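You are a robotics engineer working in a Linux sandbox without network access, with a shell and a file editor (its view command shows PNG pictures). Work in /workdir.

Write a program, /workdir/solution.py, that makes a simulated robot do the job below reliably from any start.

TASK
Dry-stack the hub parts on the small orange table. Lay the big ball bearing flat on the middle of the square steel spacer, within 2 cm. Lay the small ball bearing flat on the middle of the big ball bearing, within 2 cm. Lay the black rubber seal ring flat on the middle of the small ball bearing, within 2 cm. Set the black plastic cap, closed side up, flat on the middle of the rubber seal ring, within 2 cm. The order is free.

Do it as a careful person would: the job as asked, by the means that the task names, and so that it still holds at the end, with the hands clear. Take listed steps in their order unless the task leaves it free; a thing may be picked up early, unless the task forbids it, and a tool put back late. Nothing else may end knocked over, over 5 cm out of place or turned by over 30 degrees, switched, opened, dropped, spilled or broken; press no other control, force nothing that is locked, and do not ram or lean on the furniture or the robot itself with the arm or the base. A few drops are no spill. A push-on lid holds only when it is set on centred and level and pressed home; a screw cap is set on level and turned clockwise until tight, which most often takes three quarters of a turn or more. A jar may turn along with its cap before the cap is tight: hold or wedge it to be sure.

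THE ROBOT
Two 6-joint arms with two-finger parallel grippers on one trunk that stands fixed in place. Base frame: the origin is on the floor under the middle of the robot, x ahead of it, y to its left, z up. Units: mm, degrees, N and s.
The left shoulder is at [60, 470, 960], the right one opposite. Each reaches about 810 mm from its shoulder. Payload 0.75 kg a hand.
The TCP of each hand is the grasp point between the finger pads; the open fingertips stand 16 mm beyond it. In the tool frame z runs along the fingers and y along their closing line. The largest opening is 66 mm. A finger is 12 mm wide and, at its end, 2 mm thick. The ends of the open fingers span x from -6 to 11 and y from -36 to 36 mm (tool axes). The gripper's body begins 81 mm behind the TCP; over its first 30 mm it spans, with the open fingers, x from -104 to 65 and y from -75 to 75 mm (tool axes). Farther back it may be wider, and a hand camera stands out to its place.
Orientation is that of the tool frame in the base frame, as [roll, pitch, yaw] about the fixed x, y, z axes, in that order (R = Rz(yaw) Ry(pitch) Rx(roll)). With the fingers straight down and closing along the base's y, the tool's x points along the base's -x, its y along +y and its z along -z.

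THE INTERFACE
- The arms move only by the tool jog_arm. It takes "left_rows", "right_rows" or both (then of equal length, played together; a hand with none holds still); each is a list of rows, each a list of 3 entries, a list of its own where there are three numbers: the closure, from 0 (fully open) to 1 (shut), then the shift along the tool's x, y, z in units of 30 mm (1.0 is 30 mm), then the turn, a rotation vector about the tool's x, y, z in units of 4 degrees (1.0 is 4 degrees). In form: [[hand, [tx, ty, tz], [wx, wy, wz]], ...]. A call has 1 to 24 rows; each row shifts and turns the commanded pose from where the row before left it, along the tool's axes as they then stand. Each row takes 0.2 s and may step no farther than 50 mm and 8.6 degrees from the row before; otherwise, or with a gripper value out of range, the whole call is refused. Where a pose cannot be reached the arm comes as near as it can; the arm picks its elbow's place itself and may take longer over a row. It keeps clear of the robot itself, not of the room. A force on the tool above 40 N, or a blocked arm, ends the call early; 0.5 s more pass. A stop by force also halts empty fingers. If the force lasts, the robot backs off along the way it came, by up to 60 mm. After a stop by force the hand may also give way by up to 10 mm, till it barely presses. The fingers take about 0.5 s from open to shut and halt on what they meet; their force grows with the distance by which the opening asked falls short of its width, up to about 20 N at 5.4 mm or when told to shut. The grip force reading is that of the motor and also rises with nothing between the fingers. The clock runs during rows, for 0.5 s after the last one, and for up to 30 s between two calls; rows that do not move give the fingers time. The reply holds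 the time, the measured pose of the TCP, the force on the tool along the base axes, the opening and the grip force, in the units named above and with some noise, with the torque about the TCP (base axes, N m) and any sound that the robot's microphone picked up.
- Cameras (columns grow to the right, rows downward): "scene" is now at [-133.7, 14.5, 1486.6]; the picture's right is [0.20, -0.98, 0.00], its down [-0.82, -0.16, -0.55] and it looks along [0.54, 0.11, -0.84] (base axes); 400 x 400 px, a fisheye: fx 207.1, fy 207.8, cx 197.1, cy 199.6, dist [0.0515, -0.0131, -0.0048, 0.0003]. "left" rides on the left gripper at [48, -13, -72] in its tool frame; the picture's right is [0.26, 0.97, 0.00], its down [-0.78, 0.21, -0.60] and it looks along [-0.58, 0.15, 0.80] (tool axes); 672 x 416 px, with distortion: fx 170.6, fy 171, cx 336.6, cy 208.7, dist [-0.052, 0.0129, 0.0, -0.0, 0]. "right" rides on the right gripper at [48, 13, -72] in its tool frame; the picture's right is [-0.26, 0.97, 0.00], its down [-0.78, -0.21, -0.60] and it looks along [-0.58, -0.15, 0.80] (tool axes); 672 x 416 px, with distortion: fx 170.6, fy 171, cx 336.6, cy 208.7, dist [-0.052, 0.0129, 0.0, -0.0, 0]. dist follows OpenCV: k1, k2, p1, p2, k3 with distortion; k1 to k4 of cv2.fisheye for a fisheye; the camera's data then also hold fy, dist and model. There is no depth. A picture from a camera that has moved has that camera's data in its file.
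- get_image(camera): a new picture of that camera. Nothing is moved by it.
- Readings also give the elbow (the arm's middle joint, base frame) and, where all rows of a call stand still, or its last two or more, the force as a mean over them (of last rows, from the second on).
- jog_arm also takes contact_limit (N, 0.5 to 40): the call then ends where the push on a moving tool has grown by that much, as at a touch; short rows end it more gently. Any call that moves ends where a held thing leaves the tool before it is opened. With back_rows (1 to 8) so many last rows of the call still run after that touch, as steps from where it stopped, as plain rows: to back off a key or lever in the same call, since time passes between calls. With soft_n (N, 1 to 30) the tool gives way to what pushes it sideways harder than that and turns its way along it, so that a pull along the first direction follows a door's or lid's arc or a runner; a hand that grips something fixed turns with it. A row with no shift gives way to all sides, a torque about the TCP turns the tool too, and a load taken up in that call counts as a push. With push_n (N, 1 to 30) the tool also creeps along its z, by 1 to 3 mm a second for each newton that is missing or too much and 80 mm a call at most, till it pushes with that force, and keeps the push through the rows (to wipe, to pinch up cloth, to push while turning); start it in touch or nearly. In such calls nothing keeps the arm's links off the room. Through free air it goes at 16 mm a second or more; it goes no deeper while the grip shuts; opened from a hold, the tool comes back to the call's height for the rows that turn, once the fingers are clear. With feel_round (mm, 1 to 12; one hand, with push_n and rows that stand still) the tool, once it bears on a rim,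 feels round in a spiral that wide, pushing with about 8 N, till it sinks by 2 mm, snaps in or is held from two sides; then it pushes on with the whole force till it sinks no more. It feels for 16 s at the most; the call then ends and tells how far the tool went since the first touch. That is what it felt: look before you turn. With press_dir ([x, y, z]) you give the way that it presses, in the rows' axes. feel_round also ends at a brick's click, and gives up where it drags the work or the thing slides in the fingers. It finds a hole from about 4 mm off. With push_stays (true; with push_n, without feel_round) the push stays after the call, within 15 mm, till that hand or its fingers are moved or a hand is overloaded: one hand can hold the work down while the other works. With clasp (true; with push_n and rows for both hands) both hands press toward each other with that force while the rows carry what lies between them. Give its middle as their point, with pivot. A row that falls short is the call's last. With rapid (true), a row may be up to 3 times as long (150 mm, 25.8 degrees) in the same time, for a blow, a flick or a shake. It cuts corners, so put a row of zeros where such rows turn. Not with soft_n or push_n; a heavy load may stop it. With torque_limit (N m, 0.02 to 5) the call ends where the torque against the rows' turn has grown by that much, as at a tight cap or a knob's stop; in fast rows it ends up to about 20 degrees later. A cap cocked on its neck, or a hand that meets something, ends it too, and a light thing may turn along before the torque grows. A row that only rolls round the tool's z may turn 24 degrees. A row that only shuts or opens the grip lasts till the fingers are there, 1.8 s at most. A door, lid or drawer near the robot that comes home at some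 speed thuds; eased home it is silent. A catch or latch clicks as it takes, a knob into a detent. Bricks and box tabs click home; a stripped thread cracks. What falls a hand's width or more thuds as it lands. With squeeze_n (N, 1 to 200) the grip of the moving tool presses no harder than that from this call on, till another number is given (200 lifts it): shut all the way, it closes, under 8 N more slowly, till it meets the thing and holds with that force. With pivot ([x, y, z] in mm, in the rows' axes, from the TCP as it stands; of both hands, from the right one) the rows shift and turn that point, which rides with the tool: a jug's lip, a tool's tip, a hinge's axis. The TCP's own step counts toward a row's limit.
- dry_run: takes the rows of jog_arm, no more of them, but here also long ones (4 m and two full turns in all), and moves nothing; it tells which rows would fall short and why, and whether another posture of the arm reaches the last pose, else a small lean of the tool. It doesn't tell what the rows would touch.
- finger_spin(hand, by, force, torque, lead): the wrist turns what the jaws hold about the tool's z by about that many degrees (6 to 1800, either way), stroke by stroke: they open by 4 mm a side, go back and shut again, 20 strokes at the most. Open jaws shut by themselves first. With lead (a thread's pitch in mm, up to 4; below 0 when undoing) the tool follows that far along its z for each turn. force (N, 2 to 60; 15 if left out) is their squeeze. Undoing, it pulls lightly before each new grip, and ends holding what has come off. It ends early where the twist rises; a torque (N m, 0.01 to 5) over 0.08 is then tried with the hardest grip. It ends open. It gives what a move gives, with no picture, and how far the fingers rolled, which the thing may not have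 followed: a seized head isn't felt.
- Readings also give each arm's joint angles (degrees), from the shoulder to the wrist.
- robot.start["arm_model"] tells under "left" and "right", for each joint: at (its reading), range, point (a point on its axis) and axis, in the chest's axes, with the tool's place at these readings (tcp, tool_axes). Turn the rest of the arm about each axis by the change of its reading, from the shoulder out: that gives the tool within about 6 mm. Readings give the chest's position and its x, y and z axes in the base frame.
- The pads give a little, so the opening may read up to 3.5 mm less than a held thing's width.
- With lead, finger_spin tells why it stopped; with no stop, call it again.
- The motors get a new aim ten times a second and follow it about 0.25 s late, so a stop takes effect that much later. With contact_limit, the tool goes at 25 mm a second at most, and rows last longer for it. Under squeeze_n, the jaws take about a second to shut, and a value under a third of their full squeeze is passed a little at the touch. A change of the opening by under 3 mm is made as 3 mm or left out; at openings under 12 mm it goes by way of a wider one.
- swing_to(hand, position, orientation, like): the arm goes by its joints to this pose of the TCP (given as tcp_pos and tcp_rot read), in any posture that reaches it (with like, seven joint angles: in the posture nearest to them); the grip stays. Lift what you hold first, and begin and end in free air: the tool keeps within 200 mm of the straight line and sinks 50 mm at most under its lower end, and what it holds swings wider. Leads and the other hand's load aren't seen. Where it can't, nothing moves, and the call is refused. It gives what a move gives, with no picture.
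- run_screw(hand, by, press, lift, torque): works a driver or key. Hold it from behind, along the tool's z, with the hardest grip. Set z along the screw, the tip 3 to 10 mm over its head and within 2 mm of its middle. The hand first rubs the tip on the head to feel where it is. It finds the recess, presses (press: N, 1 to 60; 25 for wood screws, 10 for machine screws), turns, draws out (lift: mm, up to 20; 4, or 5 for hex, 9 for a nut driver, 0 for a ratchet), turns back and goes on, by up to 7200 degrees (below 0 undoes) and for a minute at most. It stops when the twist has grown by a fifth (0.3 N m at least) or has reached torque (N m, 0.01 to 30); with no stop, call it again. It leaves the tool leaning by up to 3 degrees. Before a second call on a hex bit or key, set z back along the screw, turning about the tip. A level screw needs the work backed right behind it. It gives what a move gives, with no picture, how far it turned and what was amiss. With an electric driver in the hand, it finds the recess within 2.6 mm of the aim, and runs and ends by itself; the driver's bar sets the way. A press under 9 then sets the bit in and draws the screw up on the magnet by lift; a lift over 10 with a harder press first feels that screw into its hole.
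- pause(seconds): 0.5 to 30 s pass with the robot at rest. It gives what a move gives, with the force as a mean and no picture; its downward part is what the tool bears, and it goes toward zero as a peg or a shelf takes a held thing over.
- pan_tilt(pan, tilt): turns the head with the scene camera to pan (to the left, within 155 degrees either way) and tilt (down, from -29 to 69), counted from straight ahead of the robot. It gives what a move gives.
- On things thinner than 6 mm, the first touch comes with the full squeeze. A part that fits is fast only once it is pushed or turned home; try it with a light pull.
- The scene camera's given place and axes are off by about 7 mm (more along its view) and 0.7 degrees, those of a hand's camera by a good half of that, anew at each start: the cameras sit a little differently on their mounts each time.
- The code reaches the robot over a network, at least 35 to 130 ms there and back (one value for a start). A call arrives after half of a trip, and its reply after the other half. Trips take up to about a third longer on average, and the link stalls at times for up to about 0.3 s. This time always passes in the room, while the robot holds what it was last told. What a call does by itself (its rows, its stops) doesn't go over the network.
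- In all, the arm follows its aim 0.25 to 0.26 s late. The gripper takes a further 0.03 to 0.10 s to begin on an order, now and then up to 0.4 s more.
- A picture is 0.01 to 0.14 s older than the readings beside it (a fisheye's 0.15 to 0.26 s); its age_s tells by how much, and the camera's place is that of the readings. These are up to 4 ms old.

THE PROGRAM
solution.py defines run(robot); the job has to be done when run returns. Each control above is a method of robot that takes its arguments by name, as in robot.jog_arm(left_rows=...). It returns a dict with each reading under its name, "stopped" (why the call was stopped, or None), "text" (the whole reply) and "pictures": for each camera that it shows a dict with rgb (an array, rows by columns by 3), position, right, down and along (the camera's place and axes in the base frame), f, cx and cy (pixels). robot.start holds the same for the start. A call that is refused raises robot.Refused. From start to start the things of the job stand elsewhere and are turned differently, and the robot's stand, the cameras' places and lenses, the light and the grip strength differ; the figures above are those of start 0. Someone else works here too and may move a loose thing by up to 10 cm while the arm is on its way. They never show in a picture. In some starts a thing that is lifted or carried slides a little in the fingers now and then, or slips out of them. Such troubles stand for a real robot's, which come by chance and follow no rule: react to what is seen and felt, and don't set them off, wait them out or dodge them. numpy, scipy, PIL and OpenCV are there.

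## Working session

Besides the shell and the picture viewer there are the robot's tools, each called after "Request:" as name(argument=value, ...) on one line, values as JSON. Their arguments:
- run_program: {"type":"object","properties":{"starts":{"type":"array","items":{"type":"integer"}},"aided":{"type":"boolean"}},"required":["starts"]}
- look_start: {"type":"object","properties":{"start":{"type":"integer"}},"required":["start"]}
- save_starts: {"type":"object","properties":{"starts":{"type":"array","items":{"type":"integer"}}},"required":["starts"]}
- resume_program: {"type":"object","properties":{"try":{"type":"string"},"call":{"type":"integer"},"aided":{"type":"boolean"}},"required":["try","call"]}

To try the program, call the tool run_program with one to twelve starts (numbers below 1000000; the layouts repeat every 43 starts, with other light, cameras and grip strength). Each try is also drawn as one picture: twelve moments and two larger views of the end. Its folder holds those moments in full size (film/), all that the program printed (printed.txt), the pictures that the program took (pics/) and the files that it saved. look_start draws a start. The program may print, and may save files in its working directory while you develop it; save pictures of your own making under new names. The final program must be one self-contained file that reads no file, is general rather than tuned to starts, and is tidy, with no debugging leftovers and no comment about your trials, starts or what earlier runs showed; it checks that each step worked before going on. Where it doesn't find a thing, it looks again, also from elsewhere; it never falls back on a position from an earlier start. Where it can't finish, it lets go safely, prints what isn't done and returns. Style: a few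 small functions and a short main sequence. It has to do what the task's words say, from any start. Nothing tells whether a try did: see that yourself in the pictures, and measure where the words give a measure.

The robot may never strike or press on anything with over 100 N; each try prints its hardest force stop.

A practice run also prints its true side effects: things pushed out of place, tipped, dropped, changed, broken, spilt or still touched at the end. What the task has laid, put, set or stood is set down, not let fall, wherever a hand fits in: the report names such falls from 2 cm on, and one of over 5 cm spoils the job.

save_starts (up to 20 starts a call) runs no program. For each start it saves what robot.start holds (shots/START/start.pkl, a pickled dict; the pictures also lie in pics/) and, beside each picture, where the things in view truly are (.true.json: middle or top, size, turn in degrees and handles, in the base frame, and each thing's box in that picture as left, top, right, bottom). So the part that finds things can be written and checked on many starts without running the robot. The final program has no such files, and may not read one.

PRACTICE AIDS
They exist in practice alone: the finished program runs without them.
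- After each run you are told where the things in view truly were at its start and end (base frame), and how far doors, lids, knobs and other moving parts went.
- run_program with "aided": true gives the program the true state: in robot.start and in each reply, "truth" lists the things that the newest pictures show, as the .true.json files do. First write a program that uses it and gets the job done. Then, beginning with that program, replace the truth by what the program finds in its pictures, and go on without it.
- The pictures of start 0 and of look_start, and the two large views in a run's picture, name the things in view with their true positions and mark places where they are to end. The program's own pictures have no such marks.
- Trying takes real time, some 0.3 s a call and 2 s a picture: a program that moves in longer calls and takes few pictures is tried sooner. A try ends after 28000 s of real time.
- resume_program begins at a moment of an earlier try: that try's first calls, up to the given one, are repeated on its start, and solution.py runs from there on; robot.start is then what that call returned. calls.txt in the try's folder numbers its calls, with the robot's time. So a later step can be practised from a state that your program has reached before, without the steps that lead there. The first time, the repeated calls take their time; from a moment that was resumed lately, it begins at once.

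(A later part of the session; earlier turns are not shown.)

View /workdir/v.png

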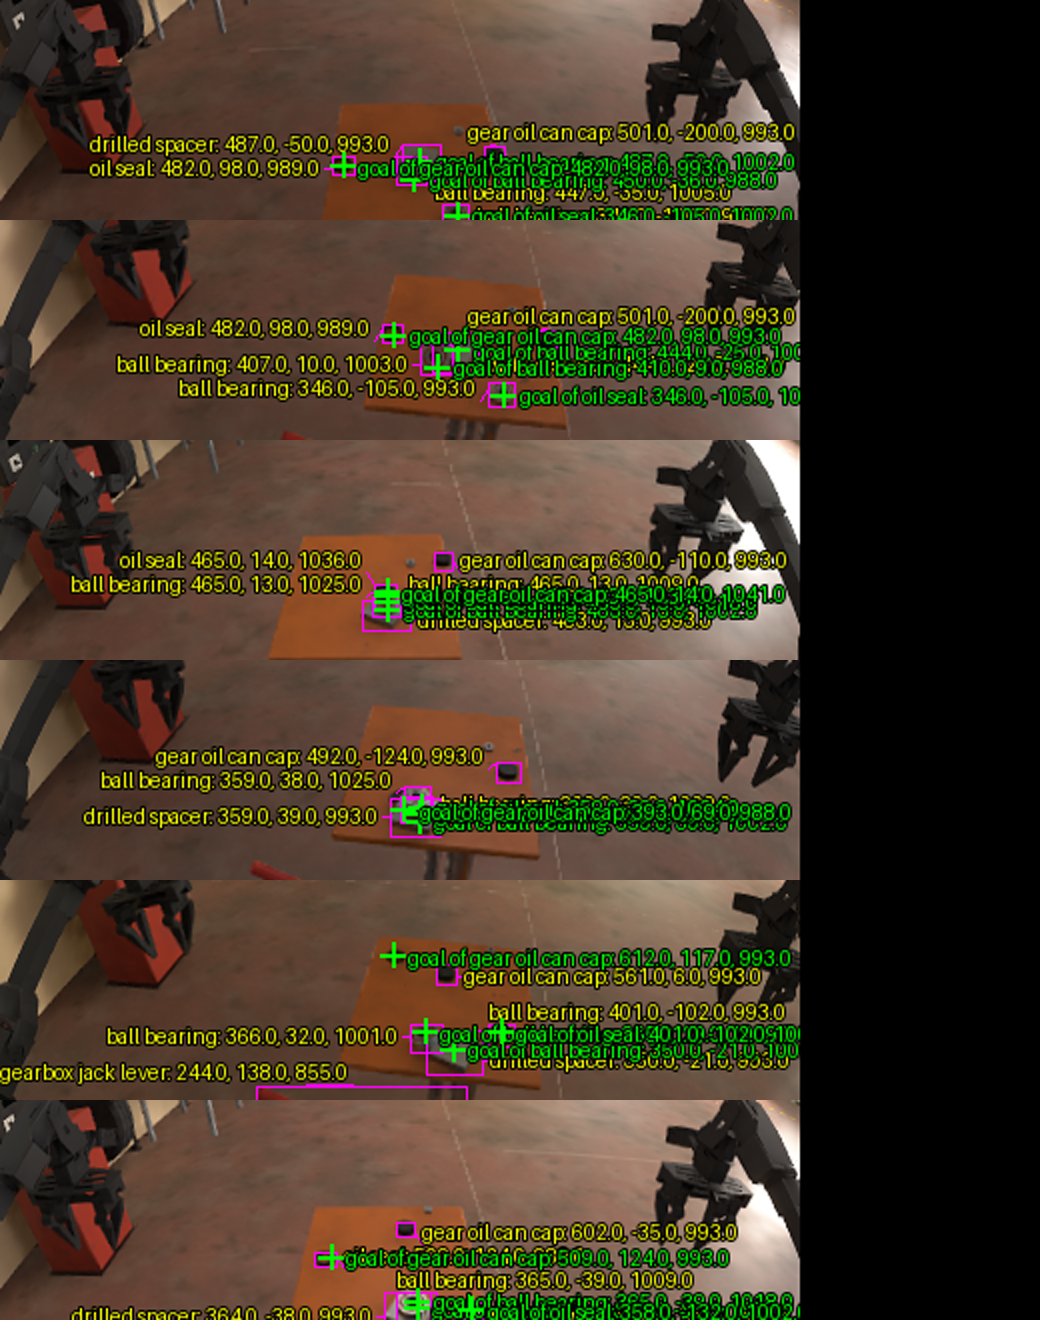

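Request:
run_program(starts=[172,173,174,175,176,177,178,179,180,181,182,183])

```text
start 172: the program ran to its end; ended at 147 s after 118 calls; force stops 0; side effects: none; picture: runs/019_start172/film.png
truly, at the start (base frame, mm): ball bearing middle [303.0, 36.0, 993.0], turned -175.0 degrees; drilled spacer middle [418.0, 18.0, 993.0], turned -35.0 degrees; ball bearing middle [496.0, -121.0, 993.0], turned 168.0 degrees; oil seal middle [467.0, 195.0, 988.0], turned -7.0 degrees; gear oil can cap middle [531.0, 67.0, 993.0], turned 18.0 degrees; gearbox jack lever middle [217.0, -13.0, 855.0], turned to -0.0 degrees (shut 0.0, open 34.0); m-twelve nut middle [602.0, 50.0, 990.0], turned -45.0 degrees; gearbox table middle [495.0, 71.0, 848.0], slid to -0.0 (shut 0.0, open 90.0)
truly, at the end (base frame, mm): ball bearing middle [417.0, 17.0, 1009.0], turned -166.0 degrees; drilled spacer middle [418.0, 18.0, 993.0], turned -35.0 degrees; ball bearing middle [417.0, 18.0, 1025.0], turned -177.0 degrees; oil seal middle [417.0, 18.0, 1036.0], turned -27.0 degrees; gear oil can cap middle [417.0, 19.0, 1048.0], turned 6.0 degrees
truly, parts that move: gearbox jack lever turns from 0 (shut) to 34 (open) degrees: -0 at the start, -0 to -0 on the way, -0 at the end; gearbox table slides from 0 (shut) to 90 (open) mm: -0 at the start, -0 to -0 on the way, -0 at the end; gearbox jack release valve turns from 0 (shut) to 90 (open) degrees: 0 at the start, 0 to 0 on the way, 0 at the end
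All parts are stacked.

start 173: the program ran to its end; ended at 157 s after 120 calls; force stops 0; side effects: none; picture: runs/019_start173/film.png
truly, at the start (base frame, mm): ball bearing middle [335.0, 85.0, 993.0], turned 17.0 degrees; drilled spacer middle [454.0, 48.0, 993.0], turned 85.0 degrees; ball bearing middle [350.0, -112.0, 993.0], turned 104.0 degrees; oil seal middle [417.0, 141.0, 988.0], turned -162.0 degrees; gear oil can cap middle [459.0, -94.0, 993.0], turned 63.0 degrees; gearbox jack lever middle [244.0, 138.0, 855.0], turned to -0.0 degrees (shut 0.0, open 34.0); m-twelve nut middle [563.0, -90.0, 990.0], turned -90.0 degrees; gearbox table middle [500.0, 0.0, 848.0], slid to -0.0 (shut 0.0, open 90.0)
truly, at the end (base frame, mm): ball bearing middle [455.0, 48.0, 1009.0], turned 25.0 degrees; drilled spacer middle [454.0, 48.0, 993.0], turned 85.0 degrees; ball bearing middle [455.0, 49.0, 1025.0], turned 120.0 degrees; oil seal middle [455.0, 49.0, 1036.0], turned -163.0 degrees; gear oil can cap middle [455.0, 47.0, 1048.0], turned 67.0 degrees
truly, parts that move: gearbox jack lever turns from 0 (shut) to 34 (open) degrees: -0 at the start, -0 to -0 on the way, -0 at the end; gearbox table slides from 0 (shut) to 90 (open) mm: -0 at the start, -0 to -0 on the way, -0 at the end; gearbox jack release valve turns from 0 (shut) to 90 (open) degrees: 0 at the start, 0 to 0 on the way, 0 at the end
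All parts are stacked.

start 174: the program ran to its end; ended at 149 s after 116 calls; force stops 0; side effects: none; picture: runs/019_start174/film.png
truly, at the start (base frame, mm): ball bearing middle [381.0, 56.0, 993.0], turned 7.0 degrees; drilled spacer middle [509.0, -47.0, 993.0], turned -8.0 degrees; ball bearing middle [410.0, -109.0, 993.0], turned 149.0 degrees; oil seal middle [379.0, -7.0, 988.0], turned -175.0 degrees; gear oil can cap middle [562.0, -129.0, 993.0], turned -140.0 degrees; gearbox jack lever middle [294.0, 88.0, 855.0], turned to -0.0 degrees (shut 0.0, open 34.0); m-twelve nut middle [613.0, -140.0, 990.0], turned -90.0 degrees; gearbox table middle [550.0, -50.0, 848.0], slid to -0.0 (shut 0.0, open 90.0)
truly, at the end (base frame, mm): ball bearing middle [509.0, -46.0, 1009.0], turned -7.0 degrees; drilled spacer middle [509.0, -47.0, 993.0], turned -8.0 degrees; ball bearing middle [509.0, -45.0, 1025.0], turned 146.0 degrees; oil seal middle [508.0, -46.0, 1036.0], turned 173.0 degrees; gear oil can cap middle [510.0, -45.0, 1048.0], turned -125.0 degrees
truly, parts that move: gearbox jack lever turns from 0 (shut) to 34 (open) degrees: -0 at the start, -0 to -0 on the way, -0 at the end; gearbox table slides from 0 (shut) to 90 (open) mm: -0 at the start, -0 to -0 on the way, -0 at the end; gearbox jack release valve turns from 0 (shut) to 90 (open) degrees: 0 at the start, 0 to 0 on the way, 0 at the end
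All parts are stacked.

start 175: the program ran to its end; ended at 147 s after 114 calls; force stops 0; side effects: none; picture: runs/019_start175/film.png
truly, at the start (base frame, mm): ball bearing middle [383.0, 85.0, 993.0], turned -74.0 degrees; drilled spacer middle [488.0, 78.0, 993.0], turned -147.0 degrees; ball bearing middle [346.0, -75.0, 993.0], turned 158.0 degrees; oil seal middle [646.0, 127.0, 988.0], turned -144.0 degrees; gear oil can cap middle [573.0, -106.0, 993.0], turned -162.0 degrees; gearbox jack lever middle [244.0, 138.0, 855.0], turned to -0.0 degrees (shut 0.0, open 34.0); gearbox table middle [500.0, 0.0, 848.0], slid to -0.0 (shut 0.0, open 90.0); m-twelve nut middle [678.0, -90.0, 990.0], turned -90.0 degrees
truly, at the end (base frame, mm): ball bearing middle [487.0, 78.0, 1009.0], turned -66.0 degrees; drilled spacer middle [488.0, 78.0, 993.0], turned -147.0 degrees; ball bearing middle [487.0, 77.0, 1025.0], turned 179.0 degrees; oil seal middle [486.0, 78.0, 1036.0], turned -155.0 degrees; gear oil can cap middle [486.0, 78.0, 1048.0], turned -147.0 degrees
truly, parts that move: gearbox jack lever turns from 0 (shut) to 34 (open) degrees: -0 at the start, -0 to -0 on the way, -0 at the end; gearbox table slides from 0 (shut) to 90 (open) mm: -0 at the start, -0 to -0 on the way, -0 at the end; gearbox jack release valve turns from 0 (shut) to 90 (open) degrees: 0 at the start, 0 to 0 on the way, 0 at the end
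All parts are stacked.

start 176: the program ran to its end; ended at 161 s after 117 calls; force stops 0; side effects: none; picture: runs/019_start176/film.png
truly, at the start (base frame, mm): ball bearing middle [327.0, 106.0, 993.0], turned 79.0 degrees; drilled spacer middle [427.0, 99.0, 993.0], turned 116.0 degrees; ball bearing middle [337.0, -72.0, 993.0], turned 85.0 degrees; oil seal middle [550.0, 84.0, 988.0], turned -65.0 degrees; gear oil can cap middle [485.0, -133.0, 993.0], turned -10.0 degrees; gearbox jack lever middle [244.0, 138.0, 855.0], turned to -0.0 degrees (shut 0.0, open 34.0); m-twelve nut middle [559.0, -90.0, 990.0], turned -90.0 degrees; gearbox table middle [500.0, 0.0, 848.0], slid to -0.0 (shut 0.0, open 90.0)
truly, at the end (base frame, mm): ball bearing middle [427.0, 98.0, 1009.0], turned 88.0 degrees; drilled spacer middle [427.0, 99.0, 993.0], turned 116.0 degrees; ball bearing middle [425.0, 98.0, 1025.0], turned 104.0 degrees; oil seal middle [424.0, 98.0, 1036.0], turned -73.0 degrees; gear oil can cap middle [424.0, 98.0, 1048.0], turned 10.0 degrees
truly, parts that move: gearbox jack lever turns from 0 (shut) to 34 (open) degrees: -0 at the start, -0 to -0 on the way, -0 at the end; gearbox table slides from 0 (shut) to 90 (open) mm: -0 at the start, -0 to -0 on the way, -0 at the end; gearbox jack release valve turns from 0 (shut) to 90 (open) degrees: 0 at the start, 0 to 0 on the way, 0 at the end
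All parts are stacked.

start 177: the program ran to its end; ended at 146 s after 116 calls; force stops 0; side effects: none; picture: runs/019_start177/film.png
truly, at the start (base frame, mm): ball bearing middle [406.0, -59.0, 993.0], turned -41.0 degrees; drilled spacer middle [528.0, -84.0, 993.0], turned 27.0 degrees; ball bearing middle [372.0, -161.0, 993.0], turned -48.0 degrees; oil seal middle [475.0, 53.0, 988.0], turned -46.0 degrees; gear oil can cap middle [500.0, -176.0, 993.0], turned -38.0 degrees; m-twelve nut middle [616.0, -140.0, 990.0], turned -90.0 degrees; gearbox jack lever middle [294.0, 88.0, 855.0], turned to -0.0 degrees (shut 0.0, open 34.0); gearbox table middle [550.0, -50.0, 848.0], slid to -0.0 (shut 0.0, open 90.0)
truly, at the end (base frame, mm): ball bearing middle [529.0, -83.0, 1009.0], turned -52.0 degrees; drilled spacer middle [528.0, -84.0, 993.0], turned 27.0 degrees; oil seal middle [529.0, -83.0, 1036.0], turned -58.0 degrees; gear oil can cap middle [530.0, -83.0, 1048.0], turned -33.0 degrees
truly, parts that move: gearbox jack lever turns from 0 (shut) to 34 (open) degrees: -0 at the start, -0 to -0 on the way, -0 at the end; gearbox table slides from 0 (shut) to 90 (open) mm: -0 at the start, -0 to -0 on the way, -0 at the end; gearbox jack release valve turns from 0 (shut) to 90 (open) degrees: 0 at the start, 0 to 0 on the way, 0 at the end
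All parts are stacked.

start 178: the program ran to its end; ended at 151 s after 120 calls; force stops 0; side effects: none; picture: runs/019_start178/film.png
truly, at the start (base frame, mm): ball bearing middle [378.0, 73.0, 993.0], turned -171.0 degrees; drilled spacer middle [465.0, -48.0, 993.0], turned 105.0 degrees; ball bearing middle [424.0, -165.0, 993.0], turned 129.0 degrees; oil seal middle [571.0, 9.0, 988.0], turned 111.0 degrees; gear oil can cap middle [641.0, -178.0, 993.0], turned -110.0 degrees; gearbox jack lever middle [294.0, 88.0, 855.0], turned to -0.0 degrees (shut 0.0, open 34.0); gearbox table middle [550.0, -50.0, 848.0], slid to -0.0 (shut 0.0, open 90.0)
truly, at the end (base frame, mm): ball bearing middle [465.0, -49.0, 1009.0], turned 174.0 degrees; drilled spacer middle [465.0, -48.0, 993.0], turned 105.0 degrees; ball bearing middle [465.0, -49.0, 1025.0], turned 136.0 degrees; oil seal middle [465.0, -49.0, 1036.0], turned 102.0 degrees; gear oil can cap middle [465.0, -48.0, 1048.0], turned -91.0 degrees
truly, parts that move: gearbox jack lever turns from 0 (shut) to 34 (open) degrees: -0 at the start, -0 to -0 on the way, -0 at the end; gearbox table slides from 0 (shut) to 90 (open) mm: -0 at the start, -0 to -0 on the way, -0 at the end; gearbox jack release valve turns from 0 (shut) to 90 (open) degrees: 0 at the start, 0 to 0 on the way, 0 at the end
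All parts are stacked.

start 179: the program ran to its end; ended at 166 s after 117 calls; force stops 0; side effects: none; picture: runs/019_start179/film.png
truly, at the start (base frame, mm): ball bearing middle [343.0, 83.0, 993.0], turned 14.0 degrees; drilled spacer middle [588.0, 27.0, 993.0], turned 87.0 degrees; ball bearing middle [425.0, -102.0, 993.0], turned -120.0 degrees; oil seal middle [571.0, 142.0, 988.0], turned -131.0 degrees; gear oil can cap middle [596.0, -78.0, 993.0], turned -120.0 degrees; gearbox jack lever middle [244.0, 138.0, 855.0], turned to -0.0 degrees (shut 0.0, open 34.0); gearbox table middle [500.0, 0.0, 848.0], slid to -0.0 (shut 0.0, open 90.0); m-twelve nut middle [683.0, -90.0, 990.0], turned -90.0 degrees
truly, at the end (base frame, mm): ball bearing middle [590.0, 25.0, 1009.0], turned 31.0 degrees; drilled spacer middle [588.0, 27.0, 993.0], turned 87.0 degrees; ball bearing middle [590.0, 25.0, 1025.0], turned -106.0 degrees; oil seal middle [590.0, 25.0, 1036.0], turned -138.0 degrees; gear oil can cap middle [588.0, 25.0, 1048.0], turned -116.0 degrees
truly, parts that move: gearbox jack lever turns from 0 (shut) to 34 (open) degrees: -0 at the start, -0 to -0 on the way, -0 at the end; gearbox table slides from 0 (shut) to 90 (open) mm: -0 at the start, -0 to -0 on the way, -0 at the end; gearbox jack release valve turns from 0 (shut) to 90 (open) degrees: 0 at the start, 0 to 0 on the way, 0 at the end
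All parts are stacked.

start 180: the program ran to its end; ended at 152 s after 116 calls; force stops 0; side effects: none; picture: runs/019_start180/film.png
truly, at the start (base frame, mm): ball bearing middle [334.0, 75.0, 993.0], turned -76.0 degrees; drilled spacer middle [444.0, -25.0, 993.0], turned -109.0 degrees; ball bearing middle [346.0, -105.0, 993.0], turned 47.0 degrees; oil seal middle [482.0, 98.0, 988.0], turned -119.0 degrees; gear oil can cap middle [501.0, -200.0, 993.0], turned -106.0 degrees; gearbox jack lever middle [244.0, 88.0, 855.0], turned to -0.0 degrees (shut 0.0, open 34.0); m-twelve nut middle [585.0, -140.0, 990.0], turned -90.0 degrees; gearbox table middle [500.0, -50.0, 848.0], slid to -0.0 (shut 0.0, open 90.0)
truly, at the end (base frame, mm): ball bearing middle [442.0, -26.0, 1009.0], turned -90.0 degrees; drilled spacer middle [444.0, -25.0, 993.0], turned -109.0 degrees; ball bearing middle [442.0, -27.0, 1025.0], turned 44.0 degrees; oil seal middle [441.0, -25.0, 1036.0], turned -130.0 degrees; gear oil can cap middle [442.0, -23.0, 1048.0], turned -88.0 degrees
truly, parts that move: gearbox jack lever turns from 0 (shut) to 34 (open) degrees: -0 at the start, -0 to -0 on the way, -0 at the end; gearbox table slides from 0 (shut) to 90 (open) mm: -0 at the start, -0 to -0 on the way, -0 at the end; gearbox jack release valve turns from 0 (shut) to 90 (open) degrees: 0 at the start, 0 to 0 on the way, 0 at the end
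All parts are stacked.

start 181: the program ran to its end; ended at 168 s after 131 calls; force stops 0; side effects: none; picture: runs/019_start181/film.png
truly, at the start (base frame, mm): ball bearing middle [371.0, 30.0, 993.0], turned 23.0 degrees; drilled spacer middle [534.0, -88.0, 993.0], turned -113.0 degrees; ball bearing middle [437.0, -63.0, 993.0], turned -102.0 degrees; oil seal middle [452.0, 85.0, 988.0], turned 165.0 degrees; gear oil can cap middle [536.0, -183.0, 993.0], turned -46.0 degrees; gearbox jack lever middle [244.0, 88.0, 855.0], turned to -0.0 degrees (shut 0.0, open 34.0); gearbox table middle [500.0, -50.0, 848.0], slid to -0.0 (shut 0.0, open 90.0); m-twelve nut middle [645.0, -140.0, 990.0], turned -90.0 degrees
truly, at the end (base frame, mm): ball bearing middle [534.0, -86.0, 1009.0], turned 3.0 degrees; drilled spacer middle [534.0, -88.0, 993.0], turned -113.0 degrees; oil seal middle [530.0, -87.0, 1036.0], turned 149.0 degrees; gear oil can cap middle [530.0, -85.0, 1048.0], turned -62.0 degrees
truly, parts that move: gearbox jack lever turns from 0 (shut) to 34 (open) degrees: -0 at the start, -0 to -0 on the way, -0 at the end; gearbox table slides from 0 (shut) to 90 (open) mm: -0 at the start, -0 to -0 on the way, -0 at the end; gearbox jack release valve turns from 0 (shut) to 90 (open) degrees: 0 at the start, 0 to 0 on the way, 0 at the end
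the cap is not where it was
All parts are stacked.

start 182: the program ran to its end; ended at 151 s after 120 calls; force stops 0; side effects: none; picture: runs/019_start182/film.png
truly, at the start (base frame, mm): ball bearing middle [428.0, 189.0, 993.0], turned 104.0 degrees; drilled spacer middle [463.0, 13.0, 993.0], turned -29.0 degrees; ball bearing middle [474.0, -90.0, 993.0], turned 96.0 degrees; oil seal middle [490.0, 104.0, 988.0], turned 10.0 degrees; gear oil can cap middle [558.0, -58.0, 993.0], turned -6.0 degrees; gearbox jack lever middle [294.0, 188.0, 855.0], turned to -0.0 degrees (shut 0.0, open 34.0); m-twelve nut middle [620.0, -40.0, 990.0], turned -90.0 degrees; gearbox table middle [550.0, 50.0, 848.0], slid to -0.0 (shut 0.0, open 90.0)
truly, at the end (base frame, mm): ball bearing middle [464.0, 12.0, 1009.0], turned 94.0 degrees; drilled spacer middle [463.0, 13.0, 993.0], turned -29.0 degrees; ball bearing middle [464.0, 12.0, 1025.0], turned 105.0 degrees; oil seal middle [465.0, 11.0, 1036.0], turned 3.0 degrees; gear oil can cap middle [465.0, 13.0, 1048.0], turned 6.0 degrees; gearbox jack lever middle [294.0, 188.0, 855.0], turned to -0.0 degrees (shut 0.0, open 34.0)
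truly, parts that move: gearbox jack lever turns from 0 (shut) to 34 (open) degrees: -0 at the start, -0 to -0 on the way, -0 at the end; gearbox table slides from 0 (shut) to 90 (open) mm: -0 at the start, -0 to -0 on the way, -0 at the end; gearbox jack release valve turns from 0 (shut) to 90 (open) degrees: 0 at the start, 0 to 0 on the way, 0 at the end
All parts are stacked.

start 183: the program ran to its end; ended at 153 s after 117 calls; force stops 0; side effects: none; picture: runs/019_start183/film.png
truly, at the start (base frame, mm): ball bearing middle [335.0, 148.0, 993.0], turned 94.0 degrees; drilled spacer middle [359.0, 39.0, 993.0], turned -102.0 degrees; ball bearing middle [428.0, -113.0, 993.0], turned 98.0 degrees; oil seal middle [444.0, 85.0, 988.0], turned 107.0 degrees; gear oil can cap middle [492.0, -124.0, 993.0], turned -167.0 degrees; gearbox jack lever middle [244.0, 138.0, 855.0], turned to -0.0 degrees (shut 0.0, open 34.0); m-twelve nut middle [563.0, -90.0, 990.0], turned -90.0 degrees; gearbox table middle [500.0, 0.0, 848.0], slid to -0.0 (shut 0.0, open 90.0)
truly, at the end (base frame, mm): ball bearing middle [360.0, 38.0, 1009.0], turned 85.0 degrees; drilled spacer middle [359.0, 39.0, 993.0], turned -102.0 degrees; ball bearing middle [361.0, 40.0, 1025.0], turned 110.0 degrees; oil seal middle [361.0, 40.0, 1036.0], turned 112.0 degrees; gear oil can cap middle [361.0, 40.0, 1048.0], turned -148.0 degrees
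truly, parts that move: gearbox jack lever turns from 0 (shut) to 34 (open) degrees: -0 at the start, -0 to -0 on the way, -0 at the end; gearbox table slides from 0 (shut) to 90 (open) mm: -0 at the start, -0 to -0 on the way, -0 at the end; gearbox jack release valve turns from 0 (shut) to 90 (open) degrees: 0 at the start, 0 to 0 on the way, 0 at the end
All parts are stacked.
```

```bash
cd /workdir && python3 -c "
import cv2,numpy as np,glob
R=[]
for s in (177,181):
    f=[x for x in sorted(glob.glob(f'runs/019_start{s}/pics/*.png')) if 'scene' not in x]
    R.append(np.hstack([cv2.resize(cv2.imread(x)[100:330,200:480],None,fx=2.2,fy=2.2,interpolation=cv2.INTER_CUBIC) for x in (f[-2],f[-1])]));print(f[-2:])
a=np.vstack(R);cv2.imwrite('v.png',(255*(a/255.)**0.65).astype('uint8'))"
```

```text
['runs/019_start177/pics/127_right.png', 'runs/019_start177/pics/133_right.png']
['runs/019_start181/pics/147_right.png', 'runs/019_start181/pics/153_right.png']
```

View /workdir/v.png

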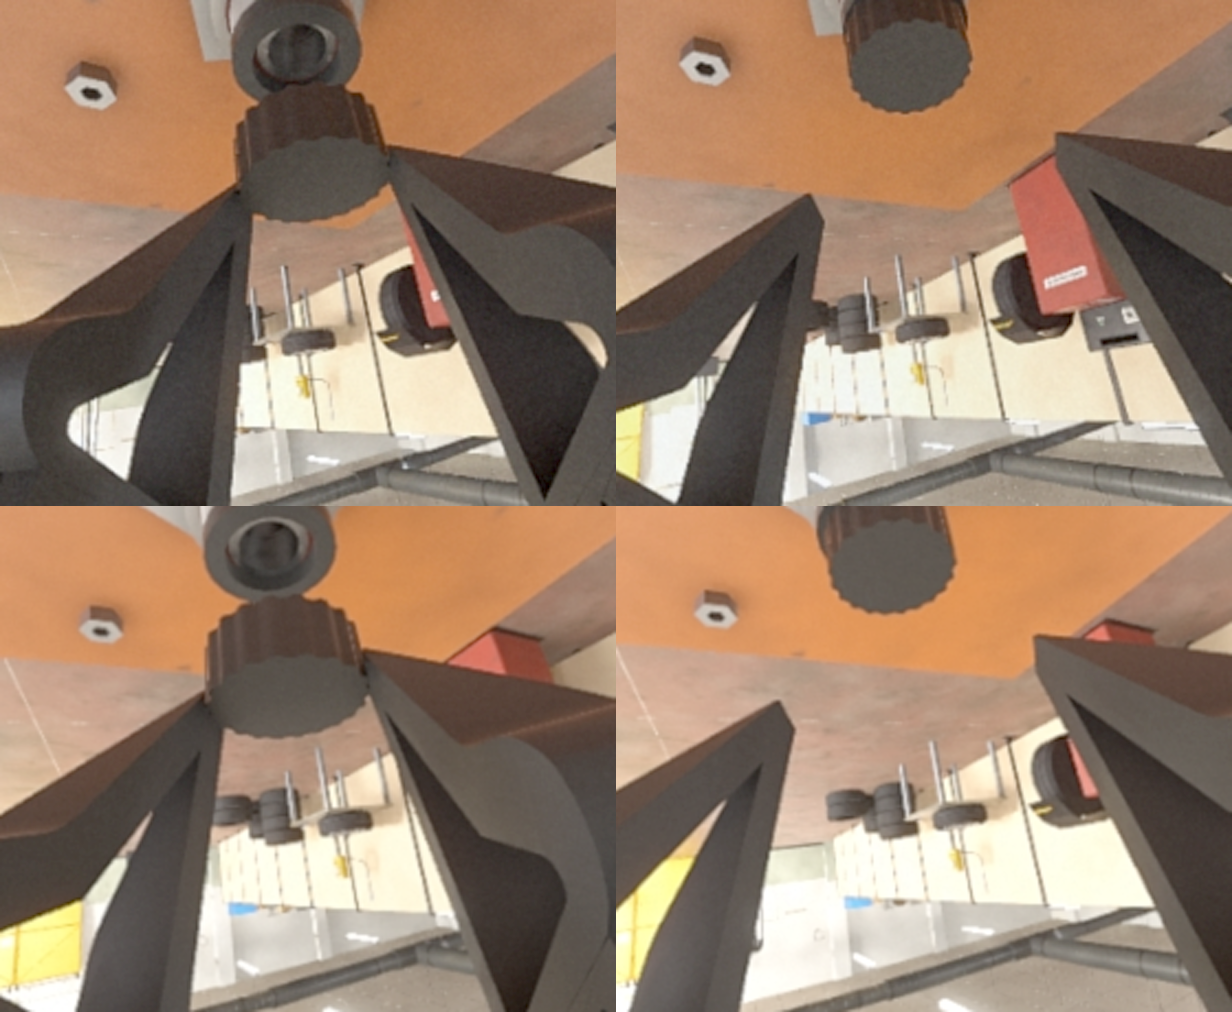

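Request:
run_program(starts=[184,185,186,187,188,189,190,191,192,193,194,195])

```text
start 184: the program ran to its end; ended at 169 s after 131 calls; force stops 0; side effects: none; picture: runs/020_start184/film.png
truly, at the start (base frame, mm): ball bearing middle [351.0, 141.0, 993.0], turned 154.0 degrees; drilled spacer middle [417.0, 28.0, 993.0], turned 11.0 degrees; ball bearing middle [383.0, -114.0, 993.0], turned -8.0 degrees; oil seal middle [549.0, 91.0, 988.0], turned 150.0 degrees; gear oil can cap middle [519.0, -143.0, 993.0], turned 15.0 degrees; gearbox jack lever middle [244.0, 138.0, 855.0], turned to -0.0 degrees (shut 0.0, open 34.0); m-twelve nut middle [576.0, -90.0, 990.0], turned -90.0 degrees; gearbox table middle [500.0, 0.0, 848.0], slid to -0.0 (shut 0.0, open 90.0)
truly, at the end (base frame, mm): ball bearing middle [417.0, 28.0, 1009.0], turned 151.0 degrees; drilled spacer middle [417.0, 28.0, 993.0], turned 11.0 degrees; ball bearing middle [417.0, 29.0, 1025.0], turned -1.0 degrees; oil seal middle [418.0, 29.0, 1036.0], turned 136.0 degrees; gear oil can cap middle [417.0, 28.0, 1048.0], turned 59.0 degrees
truly, parts that move: gearbox jack lever turns from 0 (shut) to 34 (open) degrees: -0 at the start, -0 to -0 on the way, -0 at the end; gearbox table slides from 0 (shut) to 90 (open) mm: -0 at the start, -0 to -0 on the way, -0 at the end; gearbox jack release valve turns from 0 (shut) to 90 (open) degrees: 0 at the start, 0 to 0 on the way, 0 at the end
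the cap is not where it was
All parts are stacked.

start 185: the program ran to its end; ended at 157 s after 117 calls; force stops 0; side effects: none; picture: runs/020_start185/film.png
truly, at the start (base frame, mm): ball bearing middle [583.0, -24.0, 993.0], turned -9.0 degrees; drilled spacer middle [457.0, 83.0, 993.0], turned 55.0 degrees; ball bearing middle [630.0, 72.0, 993.0], turned -27.0 degrees; oil seal middle [445.0, -92.0, 988.0], turned -60.0 degrees; gear oil can cap middle [416.0, 176.0, 993.0], turned -46.0 degrees; m-twelve nut middle [363.0, 140.0, 990.0], turned 90.0 degrees; gearbox table middle [450.0, 50.0, 848.0], slid to -0.0 (shut 0.0, open 90.0)
truly, at the end (base frame, mm): ball bearing middle [459.0, 84.0, 1009.0], turned 5.0 degrees; drilled spacer middle [457.0, 84.0, 993.0], turned 54.0 degrees; ball bearing middle [459.0, 83.0, 1025.0], turned -36.0 degrees; oil seal middle [460.0, 82.0, 1036.0], turned -52.0 degrees; gear oil can cap middle [458.0, 85.0, 1048.0], turned -51.0 degrees
truly, parts that move: gearbox table slides from 0 (shut) to 90 (open) mm: -0 at the start, -0 to -0 on the way, -0 at the end; gearbox jack lever turns from 0 (shut) to 34 (open) degrees: -0 at the start, -0 to -0 on the way, -0 at the end
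All parts are stacked.

start 186: the program ran to its end; ended at 165 s after 127 calls; force stops 0; side effects: none; picture: runs/020_start186/film.png
truly, at the start (base frame, mm): ball bearing middle [457.0, 53.0, 993.0], turned -37.0 degrees; drilled spacer middle [569.0, 61.0, 993.0], turned 23.0 degrees; ball bearing middle [439.0, -49.0, 993.0], turned -145.0 degrees; oil seal middle [480.0, 182.0, 988.0], turned 130.0 degrees; gear oil can cap middle [573.0, -55.0, 993.0], turned 6.0 degrees; gearbox jack lever middle [294.0, 188.0, 855.0], turned to -0.0 degrees (shut 0.0, open 34.0); m-twelve nut middle [640.0, -40.0, 990.0], turned -90.0 degrees; gearbox table middle [550.0, 50.0, 848.0], slid to -0.0 (shut 0.0, open 90.0)
truly, at the end (base frame, mm): ball bearing middle [569.0, 60.0, 1009.0], turned -26.0 degrees; drilled spacer middle [569.0, 61.0, 993.0], turned 23.0 degrees; ball bearing middle [568.0, 61.0, 1025.0], turned -128.0 degrees; oil seal middle [567.0, 63.0, 1036.0], turned 129.0 degrees; gear oil can cap middle [566.0, 61.0, 1048.0], turned 12.0 degrees; gearbox jack lever middle [294.0, 188.0, 855.0], turned to -0.0 degrees (shut 0.0, open 34.0)
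truly, parts that move: gearbox jack lever turns from 0 (shut) to 34 (open) degrees: -0 at the start, -0 to -0 on the way, -0 at the end; gearbox table slides from 0 (shut) to 90 (open) mm: -0 at the start, -0 to -0 on the way, -0 at the end; gearbox jack release valve turns from 0 (shut) to 90 (open) degrees: 0 at the start, 0 to 0 on the way, 0 at the end
All parts are stacked.

start 187: the program ran to its end; ended at 171 s after 125 calls; force stops 0; side effects: none; picture: runs/020_start187/film.png
truly, at the start (base frame, mm): ball bearing middle [376.0, 52.0, 993.0], turned -2.0 degrees; drilled spacer middle [622.0, 23.0, 993.0], turned -27.0 degrees; ball bearing middle [412.0, -66.0, 993.0], turned 168.0 degrees; oil seal middle [527.0, 105.0, 988.0], turned -135.0 degrees; gear oil can cap middle [526.0, -95.0, 993.0], turned -66.0 degrees; gearbox jack lever middle [244.0, 138.0, 855.0], turned to -0.0 degrees (shut 0.0, open 34.0); gearbox table middle [500.0, 0.0, 848.0], slid to -0.0 (shut 0.0, open 90.0); m-twelve nut middle [685.0, -90.0, 990.0], turned -90.0 degrees
truly, at the end (base frame, mm): ball bearing middle [626.0, 20.0, 1009.0], turned 8.0 degrees; drilled spacer middle [622.0, 23.0, 993.0], turned -27.0 degrees; ball bearing middle [626.0, 20.0, 1025.0], turned -172.0 degrees; oil seal middle [624.0, 21.0, 1036.0], turned -134.0 degrees; gear oil can cap middle [624.0, 21.0, 1048.0], turned -50.0 degrees
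truly, parts that move: gearbox jack lever turns from 0 (shut) to 34 (open) degrees: -0 at the start, -0 to -0 on the way, -0 at the end; gearbox table slides from 0 (shut) to 90 (open) mm: -0 at the start, -0 to -0 on the way, -0 at the end; gearbox jack release valve turns from 0 (shut) to 90 (open) degrees: 0 at the start, 0 to 0 on the way, 0 at the end
All parts are stacked.

start 188: the program ran to its end; ended at 145 s after 114 calls; force stops 0; side effects: none; picture: runs/020_start188/film.png
truly, at the start (base frame, mm): ball bearing middle [393.0, 142.0, 993.0], turned 157.0 degrees; drilled spacer middle [445.0, 31.0, 993.0], turned -153.0 degrees; ball bearing middle [388.0, -100.0, 993.0], turned -171.0 degrees; oil seal middle [586.0, 169.0, 988.0], turned -79.0 degrees; gear oil can cap middle [458.0, -61.0, 993.0], turned -59.0 degrees; gearbox jack lever middle [294.0, 188.0, 855.0], turned to -0.0 degrees (shut 0.0, open 34.0); m-twelve nut middle [614.0, -40.0, 990.0], turned -90.0 degrees; gearbox table middle [550.0, 50.0, 848.0], slid to -0.0 (shut 0.0, open 90.0)
truly, at the end (base frame, mm): ball bearing middle [445.0, 31.0, 1009.0], turned 151.0 degrees; drilled spacer middle [445.0, 31.0, 993.0], turned -153.0 degrees; ball bearing middle [445.0, 30.0, 1025.0], turned -169.0 degrees; oil seal middle [445.0, 30.0, 1036.0], turned -99.0 degrees; gear oil can cap middle [444.0, 30.0, 1048.0], turned -54.0 degrees; gearbox jack lever middle [294.0, 188.0, 855.0], turned to -0.0 degrees (shut 0.0, open 34.0)
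truly, parts that move: gearbox jack lever turns from 0 (shut) to 34 (open) degrees: -0 at the start, -0 to -0 on the way, -0 at the end; gearbox table slides from 0 (shut) to 90 (open) mm: -0 at the start, -0 to -0 on the way, -0 at the end; gearbox jack release valve turns from 0 (shut) to 90 (open) degrees: 0 at the start, 0 to 0 on the way, 0 at the end
All parts are stacked.

start 189: the program ran to its end; ended at 144 s after 113 calls; force stops 0; side effects: none; picture: runs/020_start189/film.png
truly, at the start (base frame, mm): ball bearing middle [345.0, 84.0, 993.0], turned 22.0 degrees; drilled spacer middle [399.0, -18.0, 993.0], turned -49.0 degrees; ball bearing middle [369.0, -135.0, 993.0], turned -176.0 degrees; oil seal middle [423.0, 74.0, 988.0], turned -15.0 degrees; gear oil can cap middle [453.0, -136.0, 993.0], turned -3.0 degrees; gearbox jack lever middle [244.0, 138.0, 855.0], turned to -0.0 degrees (shut 0.0, open 34.0); m-twelve nut middle [574.0, -90.0, 990.0], turned -90.0 degrees; gearbox table middle [500.0, 0.0, 848.0], slid to -0.0 (shut 0.0, open 90.0)
truly, at the end (base frame, mm): ball bearing middle [401.0, -18.0, 1009.0], turned 19.0 degrees; drilled spacer middle [399.0, -18.0, 993.0], turned -49.0 degrees; ball bearing middle [400.0, -18.0, 1025.0], turned -169.0 degrees; oil seal middle [399.0, -18.0, 1036.0], turned -25.0 degrees; gear oil can cap middle [401.0, -17.0, 1048.0], turned 12.0 degrees
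truly, parts that move: gearbox jack lever turns from 0 (shut) to 34 (open) degrees: -0 at the start, -0 to -0 on the way, -0 at the end; gearbox table slides from 0 (shut) to 90 (open) mm: -0 at the start, -0 to -0 on the way, -0 at the end; gearbox jack release valve turns from 0 (shut) to 90 (open) degrees: 0 at the start, 0 to 0 on the way, 0 at the end
All parts are stacked.

start 190: the program ran to its end; ended at 151 s after 122 calls; force stops 0; side effects: none; picture: runs/020_start190/film.png
truly, at the start (base frame, mm): ball bearing middle [376.0, 127.0, 993.0], turned -105.0 degrees; drilled spacer middle [350.0, -21.0, 993.0], turned 158.0 degrees; ball bearing middle [401.0, -102.0, 993.0], turned 9.0 degrees; oil seal middle [612.0, 117.0, 988.0], turned 40.0 degrees; gear oil can cap middle [561.0, 6.0, 993.0], turned 139.0 degrees; gearbox jack lever middle [244.0, 138.0, 855.0], turned to -0.0 degrees (shut 0.0, open 34.0); gearbox table middle [500.0, 0.0, 848.0], slid to -0.0 (shut 0.0, open 90.0); m-twelve nut middle [667.0, -90.0, 990.0], turned -90.0 degrees
truly, at the end (base frame, mm): ball bearing middle [350.0, -21.0, 1009.0], turned -120.0 degrees; drilled spacer middle [350.0, -21.0, 993.0], turned 158.0 degrees; ball bearing middle [350.0, -21.0, 1025.0], turned 21.0 degrees; oil seal middle [349.0, -20.0, 1036.0], turned 13.0 degrees; gear oil can cap middle [349.0, -19.0, 1048.0], turned 121.0 degrees
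truly, parts that move: gearbox jack lever turns from 0 (shut) to 34 (open) degrees: -0 at the start, -0 to -0 on the way, -0 at the end; gearbox table slides from 0 (shut) to 90 (open) mm: -0 at the start, -0 to -0 on the way, -0 at the end; gearbox jack release valve turns from 0 (shut) to 90 (open) degrees: 0 at the start, 0 to 0 on the way, 0 at the end
All parts are stacked.

start 191: the program ran to its end; ended at 157 s after 121 calls; force stops 0; side effects: none; picture: runs/020_start191/film.png
truly, at the start (base frame, mm): ball bearing middle [388.0, 139.0, 993.0], turned 45.0 degrees; drilled spacer middle [358.0, 21.0, 993.0], turned 43.0 degrees; ball bearing middle [323.0, -119.0, 993.0], turned -38.0 degrees; oil seal middle [502.0, 100.0, 988.0], turned 86.0 degrees; gear oil can cap middle [513.0, -108.0, 993.0], turned 10.0 degrees; gearbox jack lever middle [244.0, 138.0, 855.0], turned to -0.0 degrees (shut 0.0, open 34.0); m-twelve nut middle [575.0, -90.0, 990.0], turned -90.0 degrees; gearbox table middle [500.0, 0.0, 848.0], slid to -0.0 (shut 0.0, open 90.0)
truly, at the end (base frame, mm): ball bearing middle [360.0, 19.0, 1009.0], turned 35.0 degrees; drilled spacer middle [358.0, 21.0, 993.0], turned 43.0 degrees; ball bearing middle [358.0, 19.0, 1025.0], turned -33.0 degrees; oil seal middle [357.0, 18.0, 1036.0], turned 70.0 degrees; gear oil can cap middle [356.0, 18.0, 1048.0], turned 29.0 degrees
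truly, parts that move: gearbox jack lever turns from 0 (shut) to 34 (open) degrees: -0 at the start, -0 to -0 on the way, -0 at the end; gearbox table slides from 0 (shut) to 90 (open) mm: -0 at the start, -0 to -0 on the way, -0 at the end; gearbox jack release valve turns from 0 (shut) to 90 (open) degrees: 0 at the start, 0 to 0 on the way, 0 at the end
All parts are stacked.

start 192: the program ran to its end; ended at 161 s after 126 calls; force stops 0; side effects: none; picture: runs/020_start192/film.png
truly, at the start (base frame, mm): ball bearing middle [379.0, 102.0, 993.0], turned -25.0 degrees; drilled spacer middle [431.0, -15.0, 993.0], turned 74.0 degrees; ball bearing middle [323.0, -99.0, 993.0], turned 145.0 degrees; oil seal middle [531.0, 84.0, 988.0], turned -98.0 degrees; gear oil can cap middle [407.0, -115.0, 993.0], turned -44.0 degrees; gearbox jack lever middle [244.0, 138.0, 855.0], turned to -0.0 degrees (shut 0.0, open 34.0); m-twelve nut middle [565.0, -90.0, 990.0], turned -90.0 degrees; gearbox table middle [500.0, 0.0, 848.0], slid to -0.0 (shut 0.0, open 90.0)
truly, at the end (base frame, mm): ball bearing middle [432.0, -16.0, 1009.0], turned -34.0 degrees; drilled spacer middle [431.0, -15.0, 993.0], turned 74.0 degrees; ball bearing middle [432.0, -17.0, 1025.0], turned 128.0 degrees; oil seal middle [430.0, -14.0, 1036.0], turned -113.0 degrees; gear oil can cap middle [429.0, -14.0, 1048.0], turned -18.0 degrees
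truly, parts that move: gearbox jack lever turns from 0 (shut) to 34 (open) degrees: -0 at the start, -0 to -0 on the way, -0 at the end; gearbox table slides from 0 (shut) to 90 (open) mm: -0 at the start, -0 to -0 on the way, -0 at the end; gearbox jack release valve turns from 0 (shut) to 90 (open) degrees: 0 at the start, 0 to 0 on the way, 0 at the end
the cap is not where it was
All parts are stacked.

start 193: the program ran to its end; ended at 267 s after 197 calls; force stops 0; side effects: none; picture: runs/020_start193/film.png
truly, at the start (base frame, mm): ball bearing middle [356.0, 25.0, 993.0], turned 135.0 degrees; drilled spacer middle [487.0, 55.0, 993.0], turned -84.0 degrees; ball bearing middle [348.0, -56.0, 993.0], turned -134.0 degrees; oil seal middle [564.0, 58.0, 988.0], turned -151.0 degrees; gear oil can cap middle [577.0, -21.0, 993.0], turned 37.0 degrees; gearbox jack lever middle [244.0, 138.0, 855.0], turned to -0.0 degrees (shut 0.0, open 34.0); gearbox table middle [500.0, 0.0, 848.0], slid to -0.0 (shut 0.0, open 90.0); m-twelve nut middle [664.0, -90.0, 990.0], turned -90.0 degrees
truly, at the end (base frame, mm): ball bearing middle [487.0, 56.0, 1009.0], turned 150.0 degrees; drilled spacer middle [487.0, 55.0, 993.0], turned -84.0 degrees; ball bearing middle [487.0, 54.0, 1025.0], turned -118.0 degrees; oil seal middle [487.0, 55.0, 1036.0], turned -179.0 degrees; gear oil can cap middle [484.0, 49.0, 1048.0], turned 52.0 degrees
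truly, parts that move: gearbox jack lever turns from 0 (shut) to 34 (open) degrees: -0 at the start, -0 to -0 on the way, -0 at the end; gearbox table slides from 0 (shut) to 90 (open) mm: -0 at the start, -0 to -0 on the way, -0 at the end; gearbox jack release valve turns from 0 (shut) to 90 (open) degrees: 0 at the start, 0 to 0 on the way, 0 at the end
the left arm was stopped: stopped in row 6 (left hand): the held thing left the tool; the commanded pose is now the measured one
the cap lies off the middle
All parts are stacked.

start 194: the program ran to its end; ended at 149 s after 114 calls; force stops 0; side effects: none; picture: runs/020_start194/film.png
truly, at the start (base frame, mm): ball bearing middle [385.0, 92.0, 993.0], turned 168.0 degrees; drilled spacer middle [464.0, -7.0, 993.0], turned -117.0 degrees; ball bearing middle [338.0, -116.0, 993.0], turned 72.0 degrees; oil seal middle [482.0, 119.0, 988.0], turned 92.0 degrees; gear oil can cap middle [479.0, -125.0, 993.0], turned -129.0 degrees; gearbox jack lever middle [244.0, 138.0, 855.0], turned to -0.0 degrees (shut 0.0, open 34.0); m-twelve nut middle [581.0, -90.0, 990.0], turned -90.0 degrees; gearbox table middle [500.0, 0.0, 848.0], slid to -0.0 (shut 0.0, open 90.0)
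truly, at the end (base frame, mm): ball bearing middle [464.0, -8.0, 1009.0], turned 166.0 degrees; drilled spacer middle [464.0, -7.0, 993.0], turned -117.0 degrees; ball bearing middle [463.0, -9.0, 1025.0], turned 70.0 degrees; oil seal middle [460.0, -6.0, 1036.0], turned 81.0 degrees; gear oil can cap middle [459.0, -6.0, 1048.0], turned -118.0 degrees
truly, parts that move: gearbox jack lever turns from 0 (shut) to 34 (open) degrees: -0 at the start, -0 to -0 on the way, -0 at the end; gearbox table slides from 0 (shut) to 90 (open) mm: -0 at the start, -0 to -0 on the way, -0 at the end; gearbox jack release valve turns from 0 (shut) to 90 (open) degrees: 0 at the start, 0 to 0 on the way, 0 at the end
All parts are stacked.

start 195: the program ran to its end; ended at 151 s after 120 calls; force stops 0; side effects: none; picture: runs/020_start195/film.png
truly, at the start (base frame, mm): ball bearing middle [347.0, 50.0, 993.0], turned 75.0 degrees; drilled spacer middle [452.0, -81.0, 993.0], turned -124.0 degrees; ball bearing middle [354.0, -100.0, 993.0], turned -22.0 degrees; oil seal middle [466.0, 111.0, 988.0], turned -175.0 degrees; gear oil can cap middle [524.0, 7.0, 993.0], turned 72.0 degrees; gearbox jack lever middle [244.0, 138.0, 855.0], turned to -0.0 degrees (shut 0.0, open 34.0); m-twelve nut middle [582.0, -90.0, 990.0], turned -90.0 degrees; gearbox table middle [500.0, 0.0, 848.0], slid to -0.0 (shut 0.0, open 90.0)
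truly, at the end (base frame, mm): ball bearing middle [452.0, -82.0, 1009.0], turned 59.0 degrees; drilled spacer middle [452.0, -81.0, 993.0], turned -124.0 degrees; ball bearing middle [451.0, -81.0, 1025.0], turned -28.0 degrees; oil seal middle [452.0, -81.0, 1036.0], turned 172.0 degrees; gear oil can cap middle [453.0, -82.0, 1048.0], turned 62.0 degrees
truly, parts that move: gearbox jack lever turns from 0 (shut) to 34 (open) degrees: -0 at the start, -0 to -0 on the way, -0 at the end; gearbox table slides from 0 (shut) to 90 (open) mm: -0 at the start, -0 to -0 on the way, -0 at the end; gearbox jack release valve turns from 0 (shut) to 90 (open) degrees: 0 at the start, 0 to 0 on the way, 0 at the end
All parts are stacked.
```

```bash
cd /workdir && cut -c1-170 runs/020_start193/calls.txt | sed -n '60,200p'; ls runs/020_start193/pics/*.png | xargs -n1 basename | tr '\n' ' '
```

```text
60 88.5 s get_image
61 90.2 s jog_arm
62 90.4 s get_image
63 92.6 s jog_arm
64 93.8 s jog_arm
65 95.5 s jog_arm
66 97.3 s jog_arm
67 97.4 s get_image
68 98.5 s jog_arm
69 100.4 s jog_arm
70 102.2 s swing_to
71 103.5 s pan_tilt
72 103.6 s get_image
73 106.8 s swing_to
74 107.6 s jog_arm
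75 107.7 s get_image
76 111.5 s jog_arm
77 112.7 s jog_arm
78 114.2 s jog_arm
79 114.3 s get_image
80 116.2 s jog_arm
81 117.5 s jog_arm
82 118.7 s jog_arm
83 120.0 s jog_arm
84 121.6 s jog_arm
85 124.8 s jog_arm
86 125.0 s get_image
87 126.3 s jog_arm
88 126.5 s get_image
89 128.3 s jog_arm
90 129.6 s jog_arm
91 130.8 s jog_arm
92 132.7 s jog_arm
93 132.9 s get_image
94 133.9 s jog_arm
95 135.8 s jog_arm
96 137.5 s swing_to
97 138.8 s pan_tilt
98 138.9 s get_image
99 141.9 s swing_to
100 142.8 s jog_arm
101 142.9 s get_image
102 144.4 s jog_arm
103 145.5 s jog_arm
104 146.9 s jog_arm
105 147.0 s get_image
106 148.3 s jog_arm
107 148.5 s get_image
108 150.4 s jog_arm
109 151.6 s jog_arm
110 152.8 s jog_arm
111 154.1 s jog_arm
112 156.3 s jog_arm
113 157.9 s jog_arm
114 160.8 s jog_arm
115 160.9 s get_image
116 162.3 s jog_arm
117 162.4 s get_image
118 164.4 s jog_arm
119 165.2 s swing_to
120 167.2 s jog_arm
121 169.0 s jog_arm
122 170.7 s jog_arm
123 172.3 s swing_to
124 173.6 s pan_tilt
125 173.7 s get_image
126 176.2 s pan_tilt
127 176.3 s get_image
128 179.2 s swing_to
129 180.1 s jog_arm
130 180.2 s get_image
131 182.0 s swing_to
132 184.0 s swing_to
133 184.8 s jog_arm
134 185.0 s get_image
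135 186.7 s swing_to
136 188.5 s swing_to
137 189.4 s jog_arm
138 189.5 s get_image
139 190.6 s jog_arm
140 192.4 s jog_arm
141 194.0 s swing_to
142 195.2 s pan_tilt
143 195.4 s get_image
144 198.8 s swing_to
145 199.6 s jog_arm
146 199.8 s get_image
147 201.6 s jog_arm
148 202.9 s jog_arm
149 204.3 s jog_arm
150 204.4 s get_image
151 206.1 s jog_arm
152 207.4 s jog_arm
153 208.6 s jog_arm
154 210.8 s jog_arm
155 212.5 s jog_arm
156 215.1 s jog_arm
157 215.2 s get_image
158 217.0 s jog_arm
159 217.2 s get_image
160 218.5 s jog_arm
161 218.6 s get_image
162 220.5 s jog_arm
163 221.8 s jog_arm
164 223.0 s jog_arm
165 224.9 s jog_arm
166 225.1 s get_image
167 226.2 s jog_arm
168 228.0 s jog_arm
169 230.3 s swing_to
170 231.6 s pan_tilt
171 231.7 s get_image
172 236.7 s swing_to
173 237.5 s jog_arm
174 237.7 s get_image
175 239.5 s jog_arm
176 240.8 s jog_arm
177 242.2 s jog_arm
178 242.4 s get_image
179 243.7 s jog_arm
180 243.9 s get_image
181 245.8 s jog_arm
182 247.2 s jog_arm
183 248.4 s jog_arm
184 250.7 s jog_arm
185 252.3 s jog_arm
186 253.9 s jog_arm
187 254.1 s get_image
188 255.5 s jog_arm
189 255.6 s get_image
190 257.5 s jog_arm
191 258.8 s jog_arm
192 260.0 s jog_arm
193 261.9 s jog_arm
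194 262.0 s get_image
195 263.1 s jog_arm
196 264.9 s jog_arm
197 267.3 s swing_to
000_left.png 000_right.png 000_scene.png 012_scene.png 016_left.png 021_left.png 023_left.png 046_left.png 052_scene.png 055_left.png 060_left.png 062_left.png 071_left.png 073_left.png 076_left.png 082_left.png 088_scene.png 091_left.png 096_left.png 105_left.png 107_left.png 113_left.png 118_scene.png 121_left.png 126_left.png 128_left.png 137_left.png 139_left.png 148_scene.png 150_scene.png 153_left.png 157_right.png 162_left.png 167_scene.png 170_right.png 174_right.png 182_right.png 185_right.png 187_right.png 192_right.png 198_scene.png 201_right.png 205_right.png 207_right.png 215_right.png 217_right.png 223_right.png 
```

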